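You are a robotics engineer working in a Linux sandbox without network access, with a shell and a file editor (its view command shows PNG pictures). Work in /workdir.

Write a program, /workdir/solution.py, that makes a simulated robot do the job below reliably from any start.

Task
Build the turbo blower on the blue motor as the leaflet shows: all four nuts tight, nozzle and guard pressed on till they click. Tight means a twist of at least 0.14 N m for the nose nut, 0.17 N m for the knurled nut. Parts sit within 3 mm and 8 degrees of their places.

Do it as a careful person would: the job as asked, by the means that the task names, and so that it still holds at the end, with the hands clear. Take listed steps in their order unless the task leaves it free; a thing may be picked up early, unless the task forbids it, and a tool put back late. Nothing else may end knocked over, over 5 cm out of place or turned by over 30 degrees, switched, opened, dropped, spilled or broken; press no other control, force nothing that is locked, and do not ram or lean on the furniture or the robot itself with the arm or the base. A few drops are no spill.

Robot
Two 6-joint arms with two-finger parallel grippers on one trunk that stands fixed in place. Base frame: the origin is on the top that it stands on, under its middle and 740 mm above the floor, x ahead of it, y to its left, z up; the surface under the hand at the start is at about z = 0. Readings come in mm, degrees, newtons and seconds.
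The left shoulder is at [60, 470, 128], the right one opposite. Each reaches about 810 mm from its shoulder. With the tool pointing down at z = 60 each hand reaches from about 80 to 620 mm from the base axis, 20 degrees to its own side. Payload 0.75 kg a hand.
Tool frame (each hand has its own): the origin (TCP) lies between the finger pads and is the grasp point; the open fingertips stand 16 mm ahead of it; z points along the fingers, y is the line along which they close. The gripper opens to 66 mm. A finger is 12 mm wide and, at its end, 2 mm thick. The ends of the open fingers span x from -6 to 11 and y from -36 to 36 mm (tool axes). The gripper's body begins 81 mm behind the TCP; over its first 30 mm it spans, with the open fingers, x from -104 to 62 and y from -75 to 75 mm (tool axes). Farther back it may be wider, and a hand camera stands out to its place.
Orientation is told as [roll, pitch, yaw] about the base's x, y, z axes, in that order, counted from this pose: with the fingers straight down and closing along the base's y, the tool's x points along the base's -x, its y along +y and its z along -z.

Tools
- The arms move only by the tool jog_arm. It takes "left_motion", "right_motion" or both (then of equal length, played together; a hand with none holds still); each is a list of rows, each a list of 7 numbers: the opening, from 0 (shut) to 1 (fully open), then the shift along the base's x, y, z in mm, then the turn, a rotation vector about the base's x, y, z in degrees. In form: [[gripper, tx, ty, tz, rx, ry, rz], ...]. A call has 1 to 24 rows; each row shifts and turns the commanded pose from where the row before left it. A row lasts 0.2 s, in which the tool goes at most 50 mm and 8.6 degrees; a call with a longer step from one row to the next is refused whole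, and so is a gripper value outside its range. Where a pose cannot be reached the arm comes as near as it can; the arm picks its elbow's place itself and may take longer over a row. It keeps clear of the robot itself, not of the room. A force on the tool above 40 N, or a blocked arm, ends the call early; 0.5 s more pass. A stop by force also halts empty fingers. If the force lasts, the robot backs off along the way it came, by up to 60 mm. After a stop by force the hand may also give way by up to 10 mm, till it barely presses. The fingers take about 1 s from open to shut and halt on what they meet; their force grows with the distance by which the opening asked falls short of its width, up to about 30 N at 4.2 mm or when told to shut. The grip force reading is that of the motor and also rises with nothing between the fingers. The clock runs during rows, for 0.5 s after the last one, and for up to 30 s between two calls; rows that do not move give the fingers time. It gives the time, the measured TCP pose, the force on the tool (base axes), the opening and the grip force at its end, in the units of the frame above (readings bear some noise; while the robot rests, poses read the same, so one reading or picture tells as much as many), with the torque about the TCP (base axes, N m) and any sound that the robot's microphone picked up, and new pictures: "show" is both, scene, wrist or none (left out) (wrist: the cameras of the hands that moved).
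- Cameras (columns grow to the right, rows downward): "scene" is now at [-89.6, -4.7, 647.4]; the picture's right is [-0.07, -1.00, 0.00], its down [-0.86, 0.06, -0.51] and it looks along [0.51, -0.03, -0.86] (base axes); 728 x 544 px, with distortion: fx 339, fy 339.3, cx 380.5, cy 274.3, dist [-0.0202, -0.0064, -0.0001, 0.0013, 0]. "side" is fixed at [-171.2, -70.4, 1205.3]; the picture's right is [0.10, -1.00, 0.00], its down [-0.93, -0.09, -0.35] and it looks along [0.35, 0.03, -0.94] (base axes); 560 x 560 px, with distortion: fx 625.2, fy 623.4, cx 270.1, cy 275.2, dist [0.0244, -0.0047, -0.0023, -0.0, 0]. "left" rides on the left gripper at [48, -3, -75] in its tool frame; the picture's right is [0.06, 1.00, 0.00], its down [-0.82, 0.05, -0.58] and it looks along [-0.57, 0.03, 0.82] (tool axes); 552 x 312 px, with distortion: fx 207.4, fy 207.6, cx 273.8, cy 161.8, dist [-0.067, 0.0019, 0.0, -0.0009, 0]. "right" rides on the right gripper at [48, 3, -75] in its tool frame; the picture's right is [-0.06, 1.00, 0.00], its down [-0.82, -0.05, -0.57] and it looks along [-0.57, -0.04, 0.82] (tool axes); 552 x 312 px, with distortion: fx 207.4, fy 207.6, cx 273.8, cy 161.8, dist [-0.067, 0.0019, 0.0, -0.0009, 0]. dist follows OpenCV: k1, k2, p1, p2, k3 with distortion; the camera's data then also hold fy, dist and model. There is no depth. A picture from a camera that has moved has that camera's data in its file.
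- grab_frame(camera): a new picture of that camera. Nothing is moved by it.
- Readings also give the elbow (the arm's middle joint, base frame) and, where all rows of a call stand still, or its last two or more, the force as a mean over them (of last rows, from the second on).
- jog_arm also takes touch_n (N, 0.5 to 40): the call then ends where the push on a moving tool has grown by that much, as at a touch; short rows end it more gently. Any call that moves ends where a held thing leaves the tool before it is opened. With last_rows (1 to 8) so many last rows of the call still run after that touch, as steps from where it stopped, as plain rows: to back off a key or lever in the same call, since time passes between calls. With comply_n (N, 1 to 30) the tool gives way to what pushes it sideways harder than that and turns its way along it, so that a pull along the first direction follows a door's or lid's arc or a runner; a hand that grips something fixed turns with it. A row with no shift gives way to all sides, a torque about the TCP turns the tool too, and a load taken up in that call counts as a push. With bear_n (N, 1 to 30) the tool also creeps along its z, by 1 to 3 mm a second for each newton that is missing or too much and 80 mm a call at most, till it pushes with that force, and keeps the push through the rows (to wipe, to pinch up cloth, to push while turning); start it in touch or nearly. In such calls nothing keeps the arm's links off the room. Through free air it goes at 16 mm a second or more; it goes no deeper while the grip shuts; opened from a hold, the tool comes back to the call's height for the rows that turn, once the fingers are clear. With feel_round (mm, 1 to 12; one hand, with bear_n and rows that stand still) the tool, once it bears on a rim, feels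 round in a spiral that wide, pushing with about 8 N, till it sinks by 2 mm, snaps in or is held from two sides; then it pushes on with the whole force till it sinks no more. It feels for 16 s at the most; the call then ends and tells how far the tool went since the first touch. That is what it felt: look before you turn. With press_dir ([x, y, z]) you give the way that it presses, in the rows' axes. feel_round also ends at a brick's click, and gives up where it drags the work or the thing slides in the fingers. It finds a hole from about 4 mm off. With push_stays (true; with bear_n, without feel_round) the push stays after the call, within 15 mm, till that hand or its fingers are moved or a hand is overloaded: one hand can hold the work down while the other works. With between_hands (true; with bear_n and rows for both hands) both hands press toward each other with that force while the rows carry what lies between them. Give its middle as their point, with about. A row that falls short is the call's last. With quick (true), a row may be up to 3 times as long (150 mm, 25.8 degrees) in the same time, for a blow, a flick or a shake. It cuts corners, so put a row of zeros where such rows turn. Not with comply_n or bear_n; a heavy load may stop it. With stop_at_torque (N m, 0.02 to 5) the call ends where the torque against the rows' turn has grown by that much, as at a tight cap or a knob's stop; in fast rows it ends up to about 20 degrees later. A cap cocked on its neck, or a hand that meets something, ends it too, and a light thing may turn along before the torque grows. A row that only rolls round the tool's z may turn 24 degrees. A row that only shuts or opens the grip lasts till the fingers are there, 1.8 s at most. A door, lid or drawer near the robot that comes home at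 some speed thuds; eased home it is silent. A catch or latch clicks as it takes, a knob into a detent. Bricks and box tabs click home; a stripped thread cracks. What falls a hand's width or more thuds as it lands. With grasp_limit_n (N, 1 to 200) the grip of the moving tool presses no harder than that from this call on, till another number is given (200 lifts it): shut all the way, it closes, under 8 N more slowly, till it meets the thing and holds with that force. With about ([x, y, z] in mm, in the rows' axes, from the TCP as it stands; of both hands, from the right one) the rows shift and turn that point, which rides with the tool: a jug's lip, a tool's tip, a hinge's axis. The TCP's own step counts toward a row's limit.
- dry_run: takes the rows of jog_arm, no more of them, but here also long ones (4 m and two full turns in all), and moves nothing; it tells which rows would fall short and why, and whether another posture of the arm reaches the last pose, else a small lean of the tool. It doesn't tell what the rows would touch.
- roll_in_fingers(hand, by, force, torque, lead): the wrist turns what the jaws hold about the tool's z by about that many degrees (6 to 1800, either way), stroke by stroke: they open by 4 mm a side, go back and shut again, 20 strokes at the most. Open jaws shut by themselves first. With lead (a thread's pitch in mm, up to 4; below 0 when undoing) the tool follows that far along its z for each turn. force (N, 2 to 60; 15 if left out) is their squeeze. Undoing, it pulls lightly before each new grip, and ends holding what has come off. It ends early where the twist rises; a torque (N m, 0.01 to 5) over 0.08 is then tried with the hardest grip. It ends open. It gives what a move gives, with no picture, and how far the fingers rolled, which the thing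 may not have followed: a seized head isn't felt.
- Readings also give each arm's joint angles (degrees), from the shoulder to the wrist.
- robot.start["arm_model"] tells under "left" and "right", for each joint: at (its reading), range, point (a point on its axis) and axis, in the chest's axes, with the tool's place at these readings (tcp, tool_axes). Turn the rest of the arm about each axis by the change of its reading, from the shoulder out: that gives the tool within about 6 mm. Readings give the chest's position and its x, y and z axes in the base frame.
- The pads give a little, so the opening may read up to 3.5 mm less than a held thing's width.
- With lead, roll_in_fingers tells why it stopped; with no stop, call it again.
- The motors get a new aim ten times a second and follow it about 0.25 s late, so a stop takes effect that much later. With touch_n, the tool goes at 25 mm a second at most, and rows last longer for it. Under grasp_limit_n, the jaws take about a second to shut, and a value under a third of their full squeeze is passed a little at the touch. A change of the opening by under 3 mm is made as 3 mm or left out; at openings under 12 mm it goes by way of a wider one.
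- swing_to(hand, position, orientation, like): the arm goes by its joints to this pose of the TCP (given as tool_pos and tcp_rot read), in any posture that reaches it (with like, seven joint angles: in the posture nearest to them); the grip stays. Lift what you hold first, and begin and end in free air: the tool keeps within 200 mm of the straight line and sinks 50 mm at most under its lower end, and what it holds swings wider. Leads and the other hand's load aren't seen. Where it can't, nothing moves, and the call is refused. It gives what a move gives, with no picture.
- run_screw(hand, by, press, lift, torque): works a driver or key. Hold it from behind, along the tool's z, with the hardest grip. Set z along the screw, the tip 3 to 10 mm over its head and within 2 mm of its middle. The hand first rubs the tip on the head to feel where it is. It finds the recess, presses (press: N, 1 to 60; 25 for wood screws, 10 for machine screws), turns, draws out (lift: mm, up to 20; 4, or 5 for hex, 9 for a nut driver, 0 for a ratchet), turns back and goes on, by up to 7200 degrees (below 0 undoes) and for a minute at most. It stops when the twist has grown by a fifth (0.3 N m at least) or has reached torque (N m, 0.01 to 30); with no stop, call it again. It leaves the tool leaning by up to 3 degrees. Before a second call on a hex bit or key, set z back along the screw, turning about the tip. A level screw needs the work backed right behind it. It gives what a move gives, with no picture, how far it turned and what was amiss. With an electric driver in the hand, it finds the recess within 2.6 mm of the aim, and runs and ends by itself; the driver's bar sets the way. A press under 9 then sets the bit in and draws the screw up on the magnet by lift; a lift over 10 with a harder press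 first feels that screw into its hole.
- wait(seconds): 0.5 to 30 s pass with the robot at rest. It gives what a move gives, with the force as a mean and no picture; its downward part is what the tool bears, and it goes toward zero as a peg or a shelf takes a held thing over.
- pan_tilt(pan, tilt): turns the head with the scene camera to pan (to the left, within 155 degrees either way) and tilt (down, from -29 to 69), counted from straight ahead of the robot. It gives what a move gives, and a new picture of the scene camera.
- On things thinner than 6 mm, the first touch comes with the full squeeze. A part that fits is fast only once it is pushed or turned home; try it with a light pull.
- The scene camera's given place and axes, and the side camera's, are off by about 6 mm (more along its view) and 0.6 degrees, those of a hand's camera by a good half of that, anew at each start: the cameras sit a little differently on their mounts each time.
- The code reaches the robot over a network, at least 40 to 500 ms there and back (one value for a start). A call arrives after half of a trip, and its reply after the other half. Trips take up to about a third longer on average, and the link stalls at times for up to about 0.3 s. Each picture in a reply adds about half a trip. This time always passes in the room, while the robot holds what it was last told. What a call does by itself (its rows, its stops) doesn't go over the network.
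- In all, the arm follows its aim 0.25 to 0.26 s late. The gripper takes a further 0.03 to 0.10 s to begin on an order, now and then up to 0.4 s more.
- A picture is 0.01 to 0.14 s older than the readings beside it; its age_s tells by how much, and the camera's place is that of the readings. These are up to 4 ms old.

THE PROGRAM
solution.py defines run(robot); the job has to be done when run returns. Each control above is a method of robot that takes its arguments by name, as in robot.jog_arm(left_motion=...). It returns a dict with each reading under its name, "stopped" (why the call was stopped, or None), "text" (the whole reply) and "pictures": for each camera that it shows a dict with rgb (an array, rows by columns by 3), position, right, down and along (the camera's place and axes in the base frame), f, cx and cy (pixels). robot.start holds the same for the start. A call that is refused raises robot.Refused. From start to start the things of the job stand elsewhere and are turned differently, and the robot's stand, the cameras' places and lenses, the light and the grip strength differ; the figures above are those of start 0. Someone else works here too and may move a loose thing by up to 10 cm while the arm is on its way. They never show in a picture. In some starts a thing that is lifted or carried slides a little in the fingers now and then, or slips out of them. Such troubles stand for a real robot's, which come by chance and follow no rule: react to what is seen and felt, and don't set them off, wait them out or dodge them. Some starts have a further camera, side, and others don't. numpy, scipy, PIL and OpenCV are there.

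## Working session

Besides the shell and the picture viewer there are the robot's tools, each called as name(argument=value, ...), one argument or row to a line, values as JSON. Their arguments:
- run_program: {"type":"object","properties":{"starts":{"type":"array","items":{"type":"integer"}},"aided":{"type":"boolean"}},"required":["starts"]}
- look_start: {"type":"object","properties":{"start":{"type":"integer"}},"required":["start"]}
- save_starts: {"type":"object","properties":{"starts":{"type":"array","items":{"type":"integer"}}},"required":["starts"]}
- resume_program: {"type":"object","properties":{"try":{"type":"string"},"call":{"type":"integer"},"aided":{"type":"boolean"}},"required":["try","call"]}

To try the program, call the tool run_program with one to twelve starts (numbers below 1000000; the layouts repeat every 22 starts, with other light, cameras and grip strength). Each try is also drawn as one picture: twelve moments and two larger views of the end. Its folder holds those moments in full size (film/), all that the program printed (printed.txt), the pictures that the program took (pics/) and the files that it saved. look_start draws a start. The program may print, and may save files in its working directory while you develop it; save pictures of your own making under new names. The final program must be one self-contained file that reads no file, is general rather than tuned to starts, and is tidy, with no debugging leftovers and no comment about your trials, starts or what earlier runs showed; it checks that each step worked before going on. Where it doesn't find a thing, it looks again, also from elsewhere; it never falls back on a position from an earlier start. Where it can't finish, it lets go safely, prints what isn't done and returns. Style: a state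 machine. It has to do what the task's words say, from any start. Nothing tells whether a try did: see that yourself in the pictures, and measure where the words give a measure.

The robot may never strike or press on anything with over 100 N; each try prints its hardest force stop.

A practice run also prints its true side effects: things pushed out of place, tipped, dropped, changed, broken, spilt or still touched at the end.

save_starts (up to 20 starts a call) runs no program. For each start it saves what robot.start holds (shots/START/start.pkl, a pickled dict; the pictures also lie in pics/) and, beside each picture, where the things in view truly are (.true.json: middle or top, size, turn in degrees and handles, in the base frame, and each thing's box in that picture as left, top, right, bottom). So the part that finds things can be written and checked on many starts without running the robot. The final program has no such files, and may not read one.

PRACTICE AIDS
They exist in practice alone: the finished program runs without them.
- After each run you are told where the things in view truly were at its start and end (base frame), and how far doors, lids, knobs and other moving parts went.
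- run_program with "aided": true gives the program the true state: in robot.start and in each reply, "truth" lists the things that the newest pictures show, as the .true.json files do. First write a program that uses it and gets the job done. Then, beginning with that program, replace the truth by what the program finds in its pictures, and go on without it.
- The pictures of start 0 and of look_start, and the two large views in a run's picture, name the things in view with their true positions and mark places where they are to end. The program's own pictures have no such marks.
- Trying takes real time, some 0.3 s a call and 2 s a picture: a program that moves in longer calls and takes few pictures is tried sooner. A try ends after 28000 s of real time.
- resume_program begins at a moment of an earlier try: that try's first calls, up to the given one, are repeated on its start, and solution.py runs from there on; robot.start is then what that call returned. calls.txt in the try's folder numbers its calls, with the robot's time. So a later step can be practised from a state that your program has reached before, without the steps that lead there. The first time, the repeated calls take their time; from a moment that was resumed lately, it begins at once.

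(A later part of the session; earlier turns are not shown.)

```bash
cd /workdir && cat src/m_build.py
```

```text
# ---------------------------------------------------------------- the job

State = enum.Enum("State", "SURVEY CALIBRATE NEXT SEARCH APPROACH GRASP CARRY SET_DOWN SLOT INSERT TIGHTEN PRESS RELEASE "
                           "CHECK RECOVER GIVE_UP FINISH DONE")
PARKED = {side: pose(DOWN, (290, shoulder[1], 290)) for side, shoulder in SHOULDERS.items()}
HEAD_POSES = ((0, 59), (15, 54), (-15, 54), (0, 66))
VANE_IN = ([(11, 2.5, 8)], [(-2, 0.5, 8)])  # stretches of a vane's way, as arguments of tipped
VANE_HOME = ([(-2, 0, 7, 4), (-2, 0, 7, -4), (-2, 0, 7)], [(-1, -2, 0)], [(-1, -2, 0, 3), (-1, -2, 0, -3), (0, -2, 0)])
STROKE_END, THREAD_TURNS = 160.0, 6
PADS = np.array([1.0, 0, 14])  # the middle of a nut in the tool's frame
MOST_SETBACKS, MOST_TURNS = 8, 90  # for one step: mishaps, and turns of the state machine


class Builder:
    """The state machine; each state is the method of its name and returns the next state."""

    def __init__(self, robot):
        self.robot = robot
        self.arms = [Arm(robot, side) for side in SHOULDERS]
        self.room = Room()
        self.head_error = np.zeros(3)
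        self.state = State.SURVEY
        self.steps, self.filled, self.refuted = list(STEPS), [], []
        self.arm = self.thing = self.choice = self.hold = None
        self.width = self.gripped = self.rise = 0.0
        self.setbacks = self.turns = self.misses = 0
        self.trouble = self.lost_at = None
        self.calibrated = self.secured = False

    def run(self):
        while self.state is not State.DONE:
            self.state = self.advance()

    def advance(self):
        self.turns += 1
        if self.turns == MOST_TURNS and self.steps:
            self.trouble = "it does not get on"
            return State.GIVE_UP
        try:
            return getattr(self, self.state.name.lower())()
        except (Halted, Blocked, self.robot.Refused) as trouble:
            self.setbacks += 1
            self.trouble = str(trouble)
            if self.state is State.FINISH:
                return State.FINISH if self.setbacks < MOST_SETBACKS + 4 else State.DONE
            if self.state is State.GIVE_UP:
                return State.FINISH
            return State.RECOVER if self.setbacks < MOST_SETBACKS and self.room.leaflet is not None else State.GIVE_UP

    # ------------------------------------------------------------ what the states share

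    @property
    def step(self):
        return self.steps[0]

    def planner(self, thing):
        seats = [seat for seat in self.step.seats if not any(seat is taken for taken in self.filled)]
        return Planner(self.arms, self.room, self.step, seats, thing)

    def go(self, arm, tool, opening=None, margin=22.0, look=False):
        """Bring a hand to a pose through free air, the other one out of its way first."""
        for other in self.arms:
            if other is not arm and tool is not PARKED[arm.side]:
                self.park(other)
        if not arm.aim_known:
            arm.fix_aim()
        load = self.thing if self.hold is not None and arm is self.arm else None
        opening = arm.opening if opening is None else opening
        solids, balls = self.room.solids(without=load), hand_balls(arm.width if load else min(arm.width, opening))
        if load:
            balls = np.concatenate([balls, load_balls(load.kind, self.hold)])
        path = route(arm, solids, arm.solve(tool), balls, margin, 18 if load and load.kind is CASING else 40)
        path = np.concatenate([[arm.goal - arm.trim] * (3 if opening < arm.opening - 9 else 1), path, path[-1:]])
        room = gaps(solids, arm.tool_at(path), hand_balls(opening))
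        cramped = np.logical_or.accumulate(room[::-1] < min(10, room[-1] - 1))[::-1]  # the fingers open after the last tight spot
        arm.trim = np.zeros(6)
        return arm.follow(path, openings=np.where(cramped, min(opening, arm.opening), opening), look=look)

    def park(self, arm):
        if remoteness(arm.tool, PARKED[arm.side]) > 60:
            self.go(arm, PARKED[arm.side], FULL_OPENING)

    def head_view(self):
        view = View(self.robot.grab_frame(camera="scene")["pictures"]["scene"])
        view.pose = shift(*self.head_error) @ view.pose
        view.covered = view.cover([hull for arm in self.arms for hull in arm.hulls])
        return view

    def candidates(self):
        """The loose things that are the next part, or else those that may turn out to be it."""
        kind = self.step.kind
        things = [thing for thing in self.room.loose if all(norm(thing.middle - spot) > 15 for spot in self.refuted)]
        return ([thing for thing in things if thing.kind is kind] or
                [thing for thing in things if thing.kind.paint is kind.paint is Paint.BRASS and thing.clarity < 1.2])

    def height(self):
        """How far the held part is above its seat."""
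        return (self.arm.tool @ self.hold)[2, 3] - self.choice.part[2, 3]

    def check_hold(self, view):
        """See how the part sits in the fingers now; return how far it has moved there."""
        if self.arm.width < 0.5 * self.gripped:
            raise Halted("the %s has left the fingers" % self.thing.kind.name)
        before, self.hold = self.hold, inv(view.tool) @ in_hand(view, self.thing.kind, self.hold).pose
        return remoteness(self.hold, before)

    # ------------------------------------------------------------ getting to know the bench

    def survey(self):
        """With the hands out of the picture, find the motor, the leaflet and the rack."""
        for arm in self.arms:
            arm.fix_aim()
            arm.follow(spaced(arm, [arm.joints, arm.solve(PARKED[arm.side])], 40)[1:], rest=2)
        for pan, tilt in HEAD_POSES:
            view = View(self.robot.pan_tilt(pan=pan, tilt=tilt)["pictures"]["scene"])
            plate = find_plate(view, shift(310, 0, PLATE_HEIGHT), 170)
            self.room.motor = shift(*view.on_level(view.pixels(plate.pose[:3, 3]), PLATE_HEIGHT)[0])
            if plate.share > 0.7 and furnish(self.room, view):
                take_stock(self.room, view)
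                return State.CALIBRATE
        self.room.leaflet = None
        raise Blocked("the motor, the rack or the leaflet is not in sight")

    def calibrate(self):
        """Look at the plate from many postures, which tells each arm's errors and shows what lies round the motor."""
        calibration, pictures = Calibration(self.arms, self.room), []
        for arm in self.arms:
            arm.offsets, arm.mount, views = np.zeros(6), arm.nominal_mount, []
            for tool in calibration.viewpoints(arm, 11):
                views.append(self.go(arm, tool, margin=40, look=True))
                pictures.append((arm, arm.reply))
                calibration.add_plate(arm, views[-1])
            calibration.add_fingers(arm, views)
            if calibration.count(arm) < 6:
                raise Blocked("the %s camera does not make out the motor" % arm.side)
        self.park(self.arms[-1])
        view = self.head_view()
        self.head_error = (self.room.motor - find_plate(view, self.room.motor, 24, (-10, 0, 10)).pose)[:3, 3]
        view.pose = shift(*self.head_error) @ view.pose
        furnish(self.room, view)
        self.room.loose = []
        for view in [view] + [arm.view(reply) for arm, reply in pictures]:
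            take_stock(self.room, view)
        self.calibrated = True
        return State.NEXT

    def next(self):
        if not self.steps:
            return State.FINISH
        take_stock(self.room, self.head_view())
        things = self.candidates()
        if not things:
            return State.SEARCH
        self.thing = min(things, key=lambda thing: self.planner(thing).take().cost + 2 * (thing.clarity < 0.25))
        return State.APPROACH

    def search(self):
        """Look for the next part from the head, then with the hands' cameras, first where the head cannot see."""
        for arm in self.arms:
            self.park(arm)
        view = self.head_view()
        take_stock(self.room, view)
        places = grid_of(600, 20) + (0, 0, 10)
        places = places[(places[:, 0] > -60) & (distances(self.room.solids(), places).min(1) > 4)]
        worths = np.where(sight_gaps(self.room.solids(), places, view.pose[:3, 3]) < 8, 30.0, 1.0)
        if self.lost_at is not None:
            worths *= 1 + 30 * np.exp(-(norm((places - self.lost_at)[:, :2]) / 130) ** 2)
        for _ in range(14):
            if self.candidates():
                return State.NEXT
            spot = lookout(self.arms, self.room, places, worths, (150, 250))
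            view = self.go(spot.arm, spot.tool, FULL_OPENING, look=True)
            take_stock(self.room, view)
            if self.lost_at is not None:
                take_stock(self.room, view, PLATE_HEIGHT)
            clear = sight_gaps(self.room.solids(), places, view.pose[:3, 3]) > 5
            worths[clear & view.shows(view.pixels(places)) & (np.abs(view.scale(places) - 2.6) < 2)] *= 0.03
        self.refuted = []
        self.setbacks += 2
        raise Blocked("the %s is not to be found" % self.step.kind.name)

    # ------------------------------------------------------------ taking a part

    def inspect(self, view):
        """Tell from a close picture what the chosen thing is and just how it lies."""
        thing = self.thing
        paint = take_stock(self.room, view, thing.level)
        if not view.shows(view.pixels(thing.middle)):
            return False
        kind, fit = examine(view, paint, thing, view.covered if thing.level else view.cover(self.room.screens()))
        if fit.share < 0.42 or fit.seen < 0.45:
            return False
        thing.kind, thing.pose, thing.clarity = kind, fit.pose, max(view.scale(thing.middle), 1.2)
        if thing not in self.room.loose:
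            self.room.loose.append(thing)
        return True

    def approach(self):
        """Bring a hand before the part and look at it; plan anew if it lies otherwise than was thought."""
        thing = self.thing
        choice = self.planner(thing).take()
        seen = False
        if choice.arm:
            self.arm = choice.arm
            thing.failed_grips.append(choice.tool)  # till the hand has got there
            seen = self.inspect(self.go(choice.arm, choice.tool @ shift(z=-BACK_OFF), opening_for(choice.width), look=True))
            thing.failed_grips.pop()
        if not seen and thing in self.room.loose:
            points = np.concatenate(thing.hulls)
            spot = lookout([choice.arm] if choice.arm else self.arms, self.room, points, np.ones(len(points)),
                           np.array([100, 150]) + 1.5 * thing.kind.radius, thing)
            seen = self.inspect(self.go(spot.arm, spot.tool, FULL_OPENING, look=True))
            if not seen and thing in self.room.loose:
                self.room.loose.remove(thing)
                self.refuted.append(thing.middle)
        if not seen or thing.kind is not self.step.kind:
            return State.NEXT
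        self.choice = self.planner(thing).take()
        if not self.choice.arm:
            raise Blocked("the %s cannot be gripped where it lies" % thing.kind.name)
        if choice.arm is not self.choice.arm or remoteness(self.choice.tool, choice.tool) > 16:
            return State.APPROACH
        outside = self.choice.tool @ shift(z=-BACK_OFF)
        if remoteness(outside, self.arm.aimed) > 16 or self.arm.opening != opening_for(self.choice.width):
            self.go(self.arm, outside, opening_for(self.choice.width))
        return State.GRASP

    def grasp(self):
        arm, choice, thing, kind = self.arm, self.choice, self.thing, self.thing.kind
        thing.failed_grips.append(choice.tool)
        near = shift(z=-(kind.height - kind.tips + 6))
        view = arm.slide(choice.tool @ near, look=True, rest=2)
        fit = sharpen(view, kind, choice.part, 2, view.covered if thing.level else view.cover(self.room.screens()))
        if fit.seen > 0.45 and fit.share < 0.25:
            raise Halted("the %s is no longer there" % kind.name)
        if fit.seen > 0.6 and fit.share > 0.5:
            middle = carry(choice.part, kind.middle)
            moved = shift(*(carry(fit.pose, kind.middle) - middle) * (1, 1, 0))
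            turned = pose(rz(turn_vector(fit.pose @ inv(choice.part))[2]), middle) @ shift(*-middle)
            choice.tool, choice.part = moved @ choice.tool, moved @ turned @ choice.part
        arm.settle(choice.tool @ near, FINGERTIPS, 1.8, 4)
        if kind is VANE and not thing.upright:  # it is so flat that the fingertips have to touch the ground
            for depth in (4, 7, 10):
                arm.slide(shift(z=-depth) @ choice.tool, 4)
                if (arm.tool - arm.aimed)[2, 3] > 2.5:
                    break
        else:
            arm.slide(choice.tool, 6)
            arm.settle(choice.tool, FINGERTIPS, 1.5, 2.0, tries=3)
        arm.grip(0, kind.squeeze)
        if not -6.5 < arm.width - choice.width < 3:
            raise Halted("the fingers have not closed on the %s" % kind.name)
        self.hold, self.width, self.gripped = inv(arm.tool) @ choice.part, choice.width, arm.width
        self.hold[1, 3] -= carry(self.hold, (kind.tips + 2) * UP)[1]
        lifted = shift(z=5) @ arm.aimed
        arm.slide(lifted, 3, rest=0)
        view = arm.slide(lifted @ shift(z=5 - BACK_OFF), 8, look=True)
        if remoteness(self.hold, squared(kind, self.hold)) > 4:
            self.hold = max(self.hold, squared(kind, self.hold), key=lambda hold: in_hand(view, kind, hold).share)
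        self.check_hold(view)
        thing.level, thing.failed_grips, self.misses = 0.0, [], 0
        return State.CARRY

    def carry(self):
        """Bring the part over its seat, or over a free spot from which it can be taken in a better way."""
        choice = self.planner(self.thing).put(self.arm, self.hold, self.width, self.misses < 2)
        if not choice.arm:
            raise Blocked("there is no place for the %s" % self.thing.kind.name)
        self.choice = choice
        outside = shift(z=18) @ choice.part if choice.seat is None else choice.part @ self.step.lead_in
        if self.check_hold(self.go(self.arm, shift(z=7) @ outside @ inv(self.hold), look=True)) > 6:
            return State.CARRY
        choice.tool = choice.part @ inv(self.hold)
        return State.SET_DOWN if choice.seat is None else State.SLOT if self.thing.kind is VANE else State.INSERT

    def set_down(self):
        arm, choice = self.arm, self.choice
        foot = self.hold[:3, 3]
        arm.slide(shift(z=4) @ choice.tool, 8)
        arm.settle(shift(z=4) @ choice.tool, foot, 2.0, 1.0)
        arm.slide(shift(z=-2) @ choice.tool, 2)
        arm.grip(opening_for(self.width))
        self.thing.pose = shift(*(carry(arm.tool, foot) - choice.part[:3, 3]) * (1, 1, 0)) @ choice.part
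        self.thing.moves += 1
        self.hold = None
        arm.slide(arm.aimed @ shift(z=-BACK_OFF), 8)
        return State.APPROACH

    # ------------------------------------------------------------ fitting it

    def slot(self):
        """Dip a vane's thin end into its slot, slide it to the slot's end, and swing the thick end till it drops in."""
        arm, seat = self.arm, self.choice.part
        self.misses += 1
        for _ in range(3):
            lead_in = seat @ self.step.lead_in @ inv(self.hold)
            arm.slide(lead_in, 5)
            arm.settle(lead_in, carry(self.hold, (-15, 0, 0)), 0.9, 2.5)
            self.guide(seat, VANE_IN)
            drift = carry(inv(self.choice.part) @ arm.tool @ self.hold, (-15, 0, 0))[1]
            self.guide(seat, VANE_HOME)
            if self.height() < 3.2:
                arm.grip(0, LOOSE)
                with contextlib.suppress(Halted):
                    self.guide(seat, [[(0, -5, 0)]])
                return self.leave()
            self.stand_vane()
            seat = seat @ shift(y=-np.clip(0.8 * drift, -2, 2))
        raise Halted("the vane does not go into its slot")

    def guide(self, seat, way):
        for stretch in way:
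            self.arm.slide([seat @ tipped(*stop) @ inv(self.hold) for stop in stretch], 2.5)

    def stand_vane(self):
        """A vane that was pressed may have turned in the fingers; stand it on the plate beside its slot to level it."""
        arm, seat = self.arm, self.choice.part
        self.guide(seat, [[(2, 12, 0), (2, 12, 0, 0, 7), (2, SLOT_DEPTH - 3, 0, 0, 7)]])
        arm.grip(0, LOOSE)
        arm.grip(0, FIRM)
        standing = untwist(inv(seat) @ arm.tool @ self.hold)
        self.hold = inv(arm.tool) @ seat @ twist(standing * (1, 1, 0, 0, 0, 1) + (0, 0, SLOT_DEPTH, 0, 0, 0))
        self.check_hold(arm.slide(seat @ tipped(2, 14, 0, 0, 7) @ inv(self.hold), 3, look=True))

    def insert(self):
        """Lower a part onto the shaft, a stud or the inlet as far as it goes by itself."""
        arm, step, choice = self.arm, self.step, self.choice
        lead_in = choice.part @ step.lead_in @ inv(self.hold)
        self.misses += 1
        arm.slide(lead_in, 5)
        arm.settle(lead_in, self.hold[:3, 3], 0.7, 3.5)
        self.lower(max(step.entry - 10, step.stays - 5), 2, max(step.entry - 4, (step.entry + step.stays) / 2))
        if choice.seat[2, 3] < 0:
            above_step = shift(z=SHAFT_STEP - choice.seat[2, 3] + 6) @ choice.tool
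            arm.slide(above_step, 6)
            arm.settle(above_step, self.hold[:3, 3], 1.0, 5)
        if step.entry - step.stays > 7:
            self.lower(step.stays - 4, 5, step.stays + 2.8)
        if not step.kind.round and abs(turn_vector(inv(choice.part) @ arm.tool @ self.hold)[2]) > 5:
            raise Halted("the %s is beside the studs" % step.kind.name)
        return self.leave()

    def lower(self, aim, pace, enough):
        """Lower the part toward a height over its seat; if it stays higher than enough, feel for the way in."""
        arm = self.arm
        self.check_hold(arm.slide(shift(z=aim) @ self.choice.tool, pace, look=True))
        if self.height() > enough:
            self.check_hold(arm.send([arm.row()] * 3, look=True, bear_n=4, feel_round=3, press_dir=[0, 0, -1]))
            if self.height() > enough:
                raise Halted("the %s does not go in" % self.thing.kind.name)
            self.choice.tool = shift(z=-self.height()) @ arm.tool

    def leave(self):
        """From here on the part counts as being on the motor."""
        step = self.step
        self.rise = np.clip(self.height(), 0, step.stays + 2 * bool(step.pressing))
        self.secured = not (step.needed or step.pressing)
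        self.thing.pose, self.hold = self.choice.part, None
        self.room.loose.remove(self.thing)
        self.room.built.append(self.thing)
        return State.TIGHTEN if step.needed else State.RELEASE

    def round_nut(self):
        """The pose, at the wrist's present turn, in which the fingers are on either side of the nut."""
        tool = pose(self.choice.tool[:3, :3])
        tool = tool @ pose(rz(bearing_of((inv(tool) @ self.arm.tool)[:, 0])))
        return shift(*carry(self.choice.part, (self.rise + self.step.kind.tips + 2) * UP) - carry(tool, PADS)) @ tool

    def regrip(self, roll):
        """Let go of the nut, wind the wrist back to this angle and take the nut again."""
        arm, kind = self.arm, self.step.kind
        arm.grip(kind.width + 9)
        if arm.rolled > roll + 1:
            arm.settle(self.round_nut(), PADS, 3, 5, tries=2)
            arm.roll(roll - arm.rolled)
        arm.settle(self.round_nut(), PADS, 1.6, 2.2, tries=4)
        arm.relax()
        arm.grip(0, FIRM)
        if arm.width < 0.6 * kind.width:
            raise Halted("the %s is not on its thread" % kind.name)

    def wrench(self):
        """Turn on by short steps till the fingers slip on the nut and wander off; return the most twist that was felt."""
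        arm, twists = self.arm, []
        start = carry(arm.tool, PADS)
        while len(twists) < 4 and norm(carry(arm.tool, PADS) - start) < 2.5:
            arm.roll(12, 7)
            twists.append(arm.twist)
        return max(twists)

    def tighten(self):
        """Run a nut down by long strokes of the wrist, then wrench it till two grips have each shown it tight."""
        arm, step = self.arm, self.step
        seated, proofs = False, 0
        for _ in range(24):
            self.regrip(STROKE_END - 60 if seated else -STROKE_END)
            before = arm.rolled
            if seated:
                felt = self.wrench()
                seated, proofs = felt > 0.125, proofs + (felt > step.needed + 0.04)
            else:
                try:
                    arm.roll(STROKE_END - before, 14, stop_at_torque=0.1)
                except Halted as stop:
                    seated = "torque" in str(stop)
            self.rise = max(self.rise - step.stays / THREAD_TURNS * (arm.rolled - before) / 360, 0)
            if proofs == 2:
                self.secured, self.rise = True, 0.0
                return State.RELEASE
        raise Halted("the %s does not get tight" % step.kind.name)

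    def press(self):
        """Push a part home with the fingers' ends, harder and harder, till it clicks or is down."""
        step = self.step
        opening, height = step.pressing
        choice, tip = presser(self.arms, carry(self.choice.part, height * UP))
        arm = self.arm = choice.arm
        self.go(arm, shift(z=max(step.entry + 12 - height, self.rise + 16)) @ choice.tool, opening, margin=12)
        touching, aside = False, np.zeros(2)
        for force in (8, 13, 18, 24, 30, 38, 46, 55):
            if not touching:
                arm.slide(shift(z=self.rise + 9) @ choice.tool, 6)
                arm.settle(shift(z=self.rise + 9) @ choice.tool, tip, 0.9, 4)
                arm.slide(shift(z=self.rise - 4) @ choice.tool, 3)
            *astray, self.rise = carry(arm.tool - choice.tool, tip)
            aside = np.clip(aside - np.multiply(astray, norm(astray) > 1), -6, 6)  # straightens a part that is cocked
            try:
                arm.push(shift(*aside, self.rise) @ choice.tool, tip, force)
                self.rise, touching = carry(arm.tool - choice.tool, tip)[2], True
            except Halted:
                arm.fix_aim()
                touching = False
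            self.secured = self.clicked() if step.clicks else force > 20 and self.rise < force / 30 - 0.2
            if self.secured:
                self.rise = 0.0
                return State.RELEASE
        raise Halted("the %s does not go home" % step.kind.name)

    def clicked(self):
        return any(arm.snapped for arm in self.arms)

    def release(self):
        """Let go, and draw the hand up till it is clear of the part."""
        arm, step = self.arm, self.step
        if arm.opening == 0:
            arm.grip(min(self.width + 8, FULL_OPENING), FIRM)
        top = self.choice.part[2, 3] + max(step.kind.height + self.rise, step.entry) + 14
        arm.slide(shift(z=max(top - carry(arm.aimed, FINGERTIPS)[2], 10)) @ arm.aimed, 8, rest=0)
        self.secured |= step.clicks and self.clicked()
        return State.CHECK

    def in_seat(self):
        """Whether a picture shows the part where it was left, from where the hand is or else from elsewhere."""
        kind, seat = self.step.kind, shift(z=self.rise) @ self.choice.part
        if on_motor(self.arm.look(), kind, seat).share > 0.45:
            return True
        points = np.maximum(carry(seat, kind.points), (-np.inf, -np.inf, PLATE_HEIGHT + 4))
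        for arm in sorted(self.arms, key=lambda arm: arm is not self.arm):
            with contextlib.suppress(Blocked):
                spot = lookout([arm], self.room, points, np.ones(len(points)), np.array([110, 160]) + kind.radius, self.thing)
                if on_motor(self.go(arm, spot.tool, FULL_OPENING, look=True), kind, seat).share > 0.45:
                    return True
        return False

    def check(self):
        """See that the part sits where it belongs; then fasten it, or go on to the next."""
        step, thing = self.step, self.thing
        if not self.in_seat():
            self.room.built.remove(thing)
            self.lost_at, self.thing = thing.middle, None
            raise Halted("the %s is not in its seat" % step.kind.name)
        if not self.secured and step.pressing:
            return State.PRESS
        if not self.secured:
            self.go(self.arm, shift(z=step.kind.height + 20) @ self.choice.tool, step.kind.width + 9)
            self.arm.slide(shift(z=self.rise + 3) @ self.choice.tool, 6)
            return State.TIGHTEN
        self.filled.append(self.choice.seat)
        self.steps.pop(0)
        self.setbacks = self.turns = 0
        self.refuted, self.lost_at, self.thing = [], None, None
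        for arm in self.arms:
            arm.snapped = False
        return State.NEXT

    # ------------------------------------------------------------ mishaps, and the end

    def recover(self):
        """Draw back from whatever went wrong, with the part if it is still in the fingers."""
        if not self.calibrated:
            return State.CALIBRATE
        arm = self.arm
        if arm is None or self.thing is None:
            return State.NEXT
        arm.fix_aim()
        if self.hold is not None:
            arm.grip(0, self.step.kind.squeeze)
            if arm.width < 0.5 * self.gripped:
                self.lost_at = (arm.tool @ self.hold)[:3, 3]
                if self.choice.seat is not None and norm((self.lost_at - self.choice.part[:3, 3])[:2]) < 15:
                    self.leave()  # it may have dropped into its seat
                else:
                    self.room.loose.remove(self.thing)
                self.hold = None
        if self.thing in self.room.built:
            return State.RELEASE
        if self.hold is None and arm.opening == 0:
            arm.grip(opening_for(self.thing.kind.width))
        tips = carry(arm.tool, FINGERTIPS)
        if norm((tips - self.room.motor[:3, 3])[:2]) < PLATE_RADIUS and tips[2] > PLATE_HEIGHT:
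            clear = self.room.motor[2, 3] + self.step.seats[0][2, 3] + self.step.entry + self.step.kind.height + 12
            arm.slide(shift(z=max(clear - tips[2], 5)) @ arm.aimed, 5)
        elif tips[2] < 60:
            arm.slide(arm.aimed @ shift(z=-40), 6)
        return State.NEXT if self.hold is None else State.CARRY

    def give_up(self):
        """Put down what is held, and say what is left to do."""
        left = collections.Counter(step.kind.name for step in self.steps)
        print("Not finished (%s). Not fitted: %s." % (self.trouble, ", ".join("%d %s" % (n, name) for name, n in left.items())))
        self.steps, step = [], self.step
        if self.hold is not None:
            self.choice = Planner(self.arms, self.room, step, step.seats, self.thing).onto_bench(self.arm, self.hold, self.width)
            if self.choice.arm:
                self.go(self.arm, shift(z=25) @ self.choice.tool)
                self.set_down()
        return State.FINISH

    def finish(self):
        if self.room.leaflet is not None:
            for arm in self.arms:
                self.park(arm)
        return State.DONE


def run(robot):
    Builder(robot).run()
```

```bash
cd /workdir && cat src/a_geom.py src/b_vision.py src/c_shapes.py
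```

```text
import collections
import contextlib
import copy
import enum
import itertools

import cv2
import numpy as np
from scipy.spatial.transform import Rotation


# ---------------------------------------------------------------- geometry (mm and degrees)

UP = np.array([0.0, 0.0, 1.0])
DOWN = np.diag([-1.0, 1.0, -1.0])  # the tool's axes with the fingers straight down


def turn(vector):
    return cv2.Rodrigues(np.radians(np.asarray(vector, float)))[0]


def turn_vector(rotation):
    return np.degrees(Rotation.from_matrix(rotation[:3, :3]).as_rotvec())


def rx(angle):
    return turn([angle, 0, 0])


def ry(angle):
    return turn([0, angle, 0])


def rz(angle):
    return turn([0, 0, angle])


def pose(rotation=None, position=(0, 0, 0)):
    frame = np.eye(4)
    frame[:3, 3] = position
    if rotation is not None:
        frame[:3, :3] = rotation
    return frame


def shift(x=0.0, y=0.0, z=0.0):
    return pose(None, (x, y, z))


def twist(six):
    return pose(turn(six[3:]), six[:3])


def untwist(frame):
    return np.r_[frame[:3, 3], turn_vector(frame)]


def inv(frame):
    return pose(frame[:3, :3].T, -frame[:3, 3] @ frame[:3, :3])


def carry(frame, points):
    return np.asarray(points, float) @ frame[:3, :3].T + frame[:3, 3]


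def norm(vectors):
    return np.linalg.norm(vectors, axis=-1)


def unit(vectors):
    return vectors / np.maximum(norm(vectors), 1e-9)[..., None]


def wrap(angle):
    return (angle + 180) % 360 - 180


def bearing_of(vector):
    return np.degrees(np.arctan2(vector[1], vector[0]))


def angle_between(a, b):
    return np.degrees(np.arccos(np.clip(unit(a) @ unit(b), -1, 1)))


def spokes(angles):
    angles = np.radians(angles)
    return np.stack([np.cos(angles), np.sin(angles), np.zeros_like(angles)], -1)


def least_squares(residuals, start, rounds=4, step=1e-3):
    """Gauss-Newton on residuals that are already scaled by their deviations."""
    x = np.array(start, float)
    for _ in range(rounds):
        r = residuals(x)
        slope = np.array([residuals(x + step * e) - r for e in np.eye(len(x))]).T / step
        x -= np.linalg.lstsq(slope, r, rcond=None)[0]
    return x


# ---------------------------------------------------------------- pictures and edge fitting

BRIGHT, DARK, ORANGE, BRASS, GREY, ANY = range(6)  # what is higher inside an edge than outside
CUE_STEP = np.array([0.10, 0.10, 0.025, 0.018, 0.012, 0.0])  # the least step of each cue that counts


def cues(colour):
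    r, g, b = colour[..., 0], colour[..., 1], colour[..., 2]
    total = r + g + b + 0.12
    light = np.log(np.maximum(total, 0.05))
    return np.stack([light, -light, (r - g) / total, (0.5 * (r + g) - b) / total, (r - g) / total, 0 * r], -1)


def sample(image, pixels):
    flat = np.clip(pixels.reshape(-1, 2), -9, 9999).astype(np.float32)
    count = len(flat)
    flat = np.concatenate([flat, np.zeros((-count % 256 or 256, 2), np.float32)]).reshape(-1, 256, 2)
    values = cv2.remap(image, flat, None, cv2.INTER_CUBIC, borderMode=cv2.BORDER_REPLICATE)
    return values.reshape(-1, *image.shape[2:])[:count].reshape(*pixels.shape[:-1], *image.shape[2:])


class Paint(enum.IntEnum):
    BENCH, HIDDEN, SILVER, BLACK, RED, ORANGE, BRASS, YELLOW = range(8)


def paints(colour):
    """Each pixel's paint, told by how its hue and brightness differ from those of the green bench."""
    colour = cv2.GaussianBlur(colour, (0, 0), 0.6)
    r, g, b = np.moveaxis(colour, -1, 0)
    green = (g > 1.12 * r) & (g > 1.02 * b) & (g > 0.2)
    bench = np.median(colour[green], 0) if green.sum() > 400 else np.array([0.47, 0.61, 0.53])
    r, light, b = np.moveaxis(np.log((colour + 0.03) / (bench + 0.03)), -1, 0)
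    strength, hue = np.hypot(r - light, b - light), np.degrees(np.arctan2(b - light, r - light))
    bright = light > 0.25
    even = cv2.morphologyEx(light, cv2.MORPH_GRADIENT, np.ones((9, 9))) < 0.2
    rules = {Paint.RED: (strength > 0.45) & (hue > -8) & (hue < 14),
             Paint.ORANGE: (strength > 0.42) & (hue < 0) & (hue > np.where(light < -0.6, -54, -36)) & ~bright,
             Paint.YELLOW: (strength > 0.65) & (hue < -55) & (hue > -110) & (light > -0.5),
             Paint.BRASS: (strength > np.where(bright, 0.2, 0.26)) & (hue < np.where(bright, -8, -24)) & (hue > -110),
             Paint.BENCH: (strength < np.select([(hue < -24) | (hue > 100), even], [0.27, 0.22], 0.15)) & (light > -0.85),
             Paint.SILVER: light > -0.2}
    return np.select(list(rules.values()), list(rules), Paint.BLACK).astype(np.uint8)


class View:
    """A picture with its lens, the camera's pose in the base frame and a mask of covered pixels."""

    def __init__(self, picture):
        self.colour = picture["rgb"].astype(np.float32) / 255
        self.focal = np.array([picture["f"], picture.get("fy", picture["f"])], float)
        self.centre = np.array([picture["cx"], picture["cy"]], float)
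        self.dist = np.array(picture.get("dist", np.zeros(5)), float)
        u, _, vt = np.linalg.svd(np.array([picture["right"], picture["down"], picture["along"]], float).T)
        self.pose = pose(u @ vt, picture["position"])
        self.covered = np.zeros(self.colour.shape[:2], np.uint8)

    def lens(self, points):
        depth = np.maximum(points[..., 2], 1e-3)
        x, y = np.clip(points[..., 0] / depth, -6, 6), np.clip(points[..., 1] / depth, -6, 6)
        k1, k2, p1, p2, k3 = self.dist
        r = np.minimum(x * x + y * y, 4.3)
        gain = 1 + r * (k1 + r * (k2 + r * k3))
        bent = np.stack([x * gain + 2 * p1 * x * y + p2 * (r + 2 * x * x),
                         y * gain + 2 * p2 * x * y + p1 * (r + 2 * y * y)], -1)
        return self.centre + self.focal * bent

    def pixels(self, points):
        return self.lens(carry(inv(self.pose), points))

    def scale(self, points):
        """Pixels a millimetre at these points."""
        return self.focal[0] / np.maximum((points - self.pose[:3, 3]) @ self.pose[:3, 2], 1)

    def rays(self, pixels):
        matrix = np.array([[self.focal[0], 0, self.centre[0]], [0, self.focal[1], self.centre[1]], [0, 0, 1]])
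        flat = cv2.undistortPoints(np.asarray(pixels, float).reshape(-1, 1, 2), matrix, self.dist)[:, 0]
        return unit(np.c_[flat, np.ones(len(flat))]) @ self.pose[:3, :3].T

    def on_level(self, pixels, height):
        rays = self.rays(pixels)
        return self.pose[:3, 3] + rays * ((height - self.pose[2, 3]) / np.minimum(rays[:, 2], -1e-3))[:, None]

    def shows(self, pixels, covered=None):
        covered = self.covered if covered is None else covered
        rows, columns = covered.shape
        u, v = np.rint(pixels[..., 0]).astype(int), np.rint(pixels[..., 1]).astype(int)
        inside = (u >= 2) & (u < columns - 2) & (v >= 2) & (v < rows - 2)
        return inside & (covered[np.clip(v, 0, rows - 1), np.clip(u, 0, columns - 1)] == 0)

    def cover(self, hulls, margin=2, onto=None):
        """The mask with the outlines of these convex point sets (base frame) added."""
        mask = (self.covered if onto is None else onto).copy()
        for points in hulls:
            local = carry(inv(self.pose), points)
            local = local[local[:, 2] > 5]
            if len(local) > 2:
                outline = cv2.convexHull(np.rint(self.lens(local)).astype(np.int32))
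                cv2.fillConvexPoly(mask, outline, 1)
                if margin:
                    cv2.polylines(mask, [outline], True, 1, 2 * margin + 1)
        return mask


class Edges:
    """Points on a thing's visible edges, with the way along each edge, the way out of it and its cue."""

    def __init__(self, points, along, out, cue):
        self.points = np.reshape(points, (-1, 3))
        self.along = np.broadcast_to(along, self.points.shape)
        self.out = np.broadcast_to(out, self.points.shape)
        self.cue = np.broadcast_to(cue, len(self.points)).astype(int)

    def __getitem__(self, keep):
        return Edges(self.points[keep], self.along[keep], self.out[keep], self.cue[keep])

    def moved(self, frame):
        return Edges(carry(frame, self.points), self.along @ frame[:3, :3].T, self.out @ frame[:3, :3].T, self.cue)

    @staticmethod
    def join(parts):
        return Edges(*(np.concatenate([getattr(p, name) for p in parts]) for name in ("points", "along", "out", "cue")))

    @staticmethod
    def circle(radius, height, cue, step=2.0):
        out = spokes(np.linspace(0, 360, int(np.clip(2 * np.pi * radius / step, 14, 110)), endpoint=False))
        return Edges(radius * out + height * UP, np.cross(UP, out), out, cue)

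    @staticmethod
    def line(a, b, out, cue, step=2.0):
        a, b = np.asarray(a, float), np.asarray(b, float)
        count = max(1, int(round(norm(b - a) / step)) - 1)
        return Edges(a + np.outer(np.arange(1, count + 1) / (count + 1), b - a), unit(b - a), out, cue)

    def in_picture(self, view, to_camera):
        """Pixels of the points and the unit normals there, pointing out."""
        at = view.lens(carry(to_camera, self.points))
        along = unit(view.lens(carry(to_camera, self.points + 0.1 * self.along)) - at)
        normal = np.stack([along[:, 1], -along[:, 0]], -1)
        outward = view.lens(carry(to_camera, self.points + 0.1 * self.out)) - at
        return at, normal * np.where((outward * normal).sum(1) < 0, -1, 1)[:, None]


def find_steps(view, at, normal, cue, reach):
    """Along each normal, the offset of the best colour step that has the right cue, and whether there is one."""
    offsets = np.arange(-reach - 1.5, reach + 1.51, 0.5)
    colours = sample(view.colour, at[:, None] + normal[:, None] * offsets[:, None])
    rows = np.arange(len(at))
    level = cues(colours)[rows, :, cue]
    size = norm(colours[:, 4:] - colours[:, :-4])
    offsets = offsets[2:-2]
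    fits = (level[:, :-4] - level[:, 4:] >= CUE_STEP[cue][:, None])[:, 1:-1]
    peak = fits & (size[:, 1:-1] >= size[:, :-2]) & (size[:, 1:-1] >= size[:, 2:]) & (size[:, 1:-1] > 0.04)
    worth = peak * np.sqrt(size[:, 1:-1]) * np.exp(-0.5 * (offsets[1:-1] / reach) ** 2)
    best = worth.argmax(1) + 1
    before, top, after = size[rows, best - 1], size[rows, best], size[rows, best + 1]
    between = np.clip(0.5 * (before - after) / np.minimum(before - 2 * top + after, -1e-6), -1, 1)
    return offsets[best] + 0.5 * between, peak.any(1)


class Fit:
    """A shape's pose in the base frame as one picture has it, and how well its edges were met."""

    def __init__(self, frame, share=0.0, count=0, seen=0.0, information=None):
        self.pose, self.share, self.count, self.seen, self.information = frame, share, count, seen, information


def spread_about(axes, frame, deviations):
    """Deviations along and about some axes (a pose), as a spread for a shape that has this pose."""
    relative = inv(frame) @ axes
    rotation, lever = relative[:3, :3], np.radians(np.cross(relative[:3, 3], relative[:3, :3].T).T)
    return np.block([[rotation, lever], [0 * rotation, rotation]]) * deviations


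def fit_shape(view, shape, guess, spread, reaches=(4, 3, 2, 1.5), covered=None, start=None):
    """Move a shape from a guess onto its edges. spread: how far it may be off along and about its own axes."""
    spread = np.asarray(spread, float)
    spread = np.diag(spread) if spread.ndim == 1 else spread
    prior = inv(view.pose) @ guess
    x = np.zeros(spread.shape[1])
    if start is not None:
        x = np.linalg.lstsq(spread, untwist(inv(guess) @ start), rcond=None)[0]
    for reach in reaches:
        to_camera = prior @ twist(spread @ x)
        edges = shape.edges(inv(to_camera)[:3, 3])
        at, normal = edges.in_picture(view, to_camera)
        visible = view.shows(at, covered)
        if visible.sum() < 6:
            return Fit(guess)
        edges, at, normal = edges[visible], at[visible], normal[visible]
        offset, found = find_steps(view, at, normal, edges.cue, reach)
        slope = np.array([((view.lens(carry(prior @ twist(spread @ (x + 1e-3 * e)), edges.points)) - at)
                           * normal).sum(1) for e in np.eye(len(x))]).T / 1e-3
        step = np.zeros(len(x))
        for width in np.linspace(reach, 0.3 * reach, 4):
            weight = found / (1 + ((offset - slope @ step) / width) ** 2) ** 2 / 0.6 ** 2
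            information = slope.T @ (slope * weight[:, None])
            step = np.linalg.solve(information + np.eye(len(x)), slope.T @ (weight * offset) - x)
        x += step
    met = found & (np.abs(offset - slope @ step) < 0.8)
    return Fit(guess @ twist(spread @ x), met.mean(), met.sum(), visible.mean(), information)


def edge_scores(view, edges, frames, covered=None):
    """For each of many poses of the same edges, how much of them the picture shows (-1 to 1)."""
    local = inv(view.pose) @ frames
    points = np.stack([edges.points, edges.points + 0.1 * edges.along, edges.points + 0.1 * edges.out])
    at, ahead, outside = view.lens(np.einsum("fij,knj->kfni", local[:, :3, :3], points) + local[:, None, :3, 3])
    along = unit(ahead - at)
    normal = np.stack([along[..., 1], -along[..., 0]], -1)
    normal *= np.where(((outside - at) * normal).sum(-1) < 0, -1.4, 1.4)[..., None]
    pick = np.broadcast_to(edges.cue[None, :, None], (*at.shape[:2], 1))
    step = np.take_along_axis(cues(sample(view.colour, at - normal)) - cues(sample(view.colour, at + normal)), pick, 2)
    value = np.clip(step[..., 0] / (4 * CUE_STEP[edges.cue] + 1e-6), -1, 1)
    visible = view.shows(at, covered) & (edges.cue != ANY)
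    return (value * visible).sum(1) / np.maximum(visible.sum(1), 0.4 * len(edges.points))


# ---------------------------------------------------------------- shapes

class Turned:
    """A solid of revolution about z. profile: its closed section as (radius, height), counter-clockwise.
    rims: (radius, height, cue) of its sharp circles. flanks: (index in the profile, cue) of its outline's sides."""

    def __init__(self, profile, rims, flanks=(), step=1.6):
        self.profile = np.array(profile, float)
        self.flanks, self.step = flanks, step
        self.rims = Edges.join([Edges.circle(r, z, cue, step) for r, z, cue, *_ in rims])
        self.rim_outline_only = np.concatenate(
            [np.full(len(Edges.circle(r, z, cue, step).points), bool(only)) for r, z, cue, *only in rims])

    def hides(self, points, eye):
        """Which points (in the shape's frame) the solid hides from the eye."""
        way = eye - points
        (r0, z0), (r1, z1) = self.profile.T, np.roll(self.profile, -1, 0).T
        dr, dz = r1 - r0, np.where(np.abs(z1 - z0) < 1e-3, 1e-3, z1 - z0)
        base = r0 + (points[:, 2:] - z0) * dr / dz
        gain = way[:, 2:] * dr / dz
        a = (way[:, :2] ** 2).sum(1)[:, None] - gain ** 2
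        b = (points[:, :2] * way[:, :2]).sum(1)[:, None] - base * gain
        c = (points[:, :2] ** 2).sum(1)[:, None] - base ** 2
        square = b * b - a * c
        root = np.sqrt(np.maximum(square, 0))
        hidden = np.zeros(len(points), bool)
        for sign in (-1, 1):
            t = (sign * root - b) / np.where(np.abs(a) < 1e-9, 1e-9, a)
            share = (points[:, 2:] + t * way[:, 2:] - z0) / dz
            hidden |= ((square > 0) & (t * norm(way)[:, None] > 0.7) & (t < 1) & (share >= 0) & (share <= 1)).any(1)
        return hidden

    def edges(self, eye):
        rims = self.rims
        behind = rims.points + 0.4 * rims.out + 60 * unit(rims.points - eye)
        parts = [rims[~(self.rim_outline_only & self.hides(behind, eye))]]
        for index, cue in self.flanks:
            (r0, z0), (r1, z1) = self.profile[index], self.profile[index + 1]
            cosine = (r0 + (eye[2] - z0) * (r1 - r0) / (z1 - z0)) / max(norm(eye[:2]), 1e-6)
            if abs(cosine) < 0.9:
                for out in spokes(bearing_of(eye) + np.degrees(np.arccos(cosine)) * np.array([-1, 1])):
                    parts.append(Edges.line(r0 * out + z0 * UP, r1 * out + z1 * UP, out, cue, self.step))
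        edges = Edges.join(parts)
        return edges[~self.hides(edges.points + 0.15 * edges.out * (edges.cue != DARK)[:, None], eye)]


class Prism:
    """A convex outline (counter-clockwise) drawn up along z. A face that is seen almost edge-on counts as hidden."""

    def __init__(self, outline, bottom, top, cue):
        self.low = np.c_[outline, np.full(len(outline), bottom)]
        self.high = np.c_[outline, np.full(len(outline), top)]
        self.normals = unit(np.cross(np.roll(self.low, -1, 0) - self.low, UP))
        self.cue = cue

    def edges(self, eye):
        facing = (unit(eye - self.low) * self.normals).sum(1) > 0.07
        parts = []
        for i, normal in enumerate(self.normals):
            for corners, cap in ((self.high, UP), (self.low, -UP)):
                a, b = corners[i], corners[(i + 1) % len(corners)]
                seen = int(facing[i]) + int(unit(eye - corners[0]) @ cap > 0.07)
                if seen:
                    step = np.clip(norm(b - a) / 6, 0.5, 2)
                    parts.append(Edges.line(a, b, normal + cap, self.cue if seen == 1 else ANY, step))
            if facing[i] != facing[i - 1]:
                parts.append(Edges.line(self.low[i], self.high[i], normal + self.normals[i - 1], self.cue, 2.5))
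        return Edges.join(parts)


class Drawing:
    """Edges that look the same from everywhere."""

    def __init__(self, edges):
        self.fixed = edges

    def edges(self, eye):
        return self.fixed


class Group:
    """Several shapes at their poses; the turned ones hide the others."""

    def __init__(self, members):
        self.members = members

    def edges(self, eye):
        parts = []
        for shape, frame in self.members:
            edges = shape.edges(carry(inv(frame), eye)).moved(frame)
            for other, other_frame in self.members:
                if other is not shape and isinstance(other, Turned) and len(edges.points):
                    back = inv(other_frame)
                    edges = edges[~other.hides(carry(back, edges.points), carry(back, eye))]
            parts.append(edges)
        return Edges.join(parts)


def outline_edges(outline, cue, step=2.5):
    corners = np.c_[outline, np.zeros(len(outline))]
    return Edges.join([Edges.line(a, b, np.cross(b - a, UP), cue, step) for a, b in zip(corners, np.roll(corners, -1, 0))])


def wedge(half_length, thin, wide, blunt, shoulder):
    return np.array([(-half_length, -thin), (shoulder, -wide), (half_length, -blunt),
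                     (half_length, blunt), (shoulder, wide), (-half_length, thin)])
```

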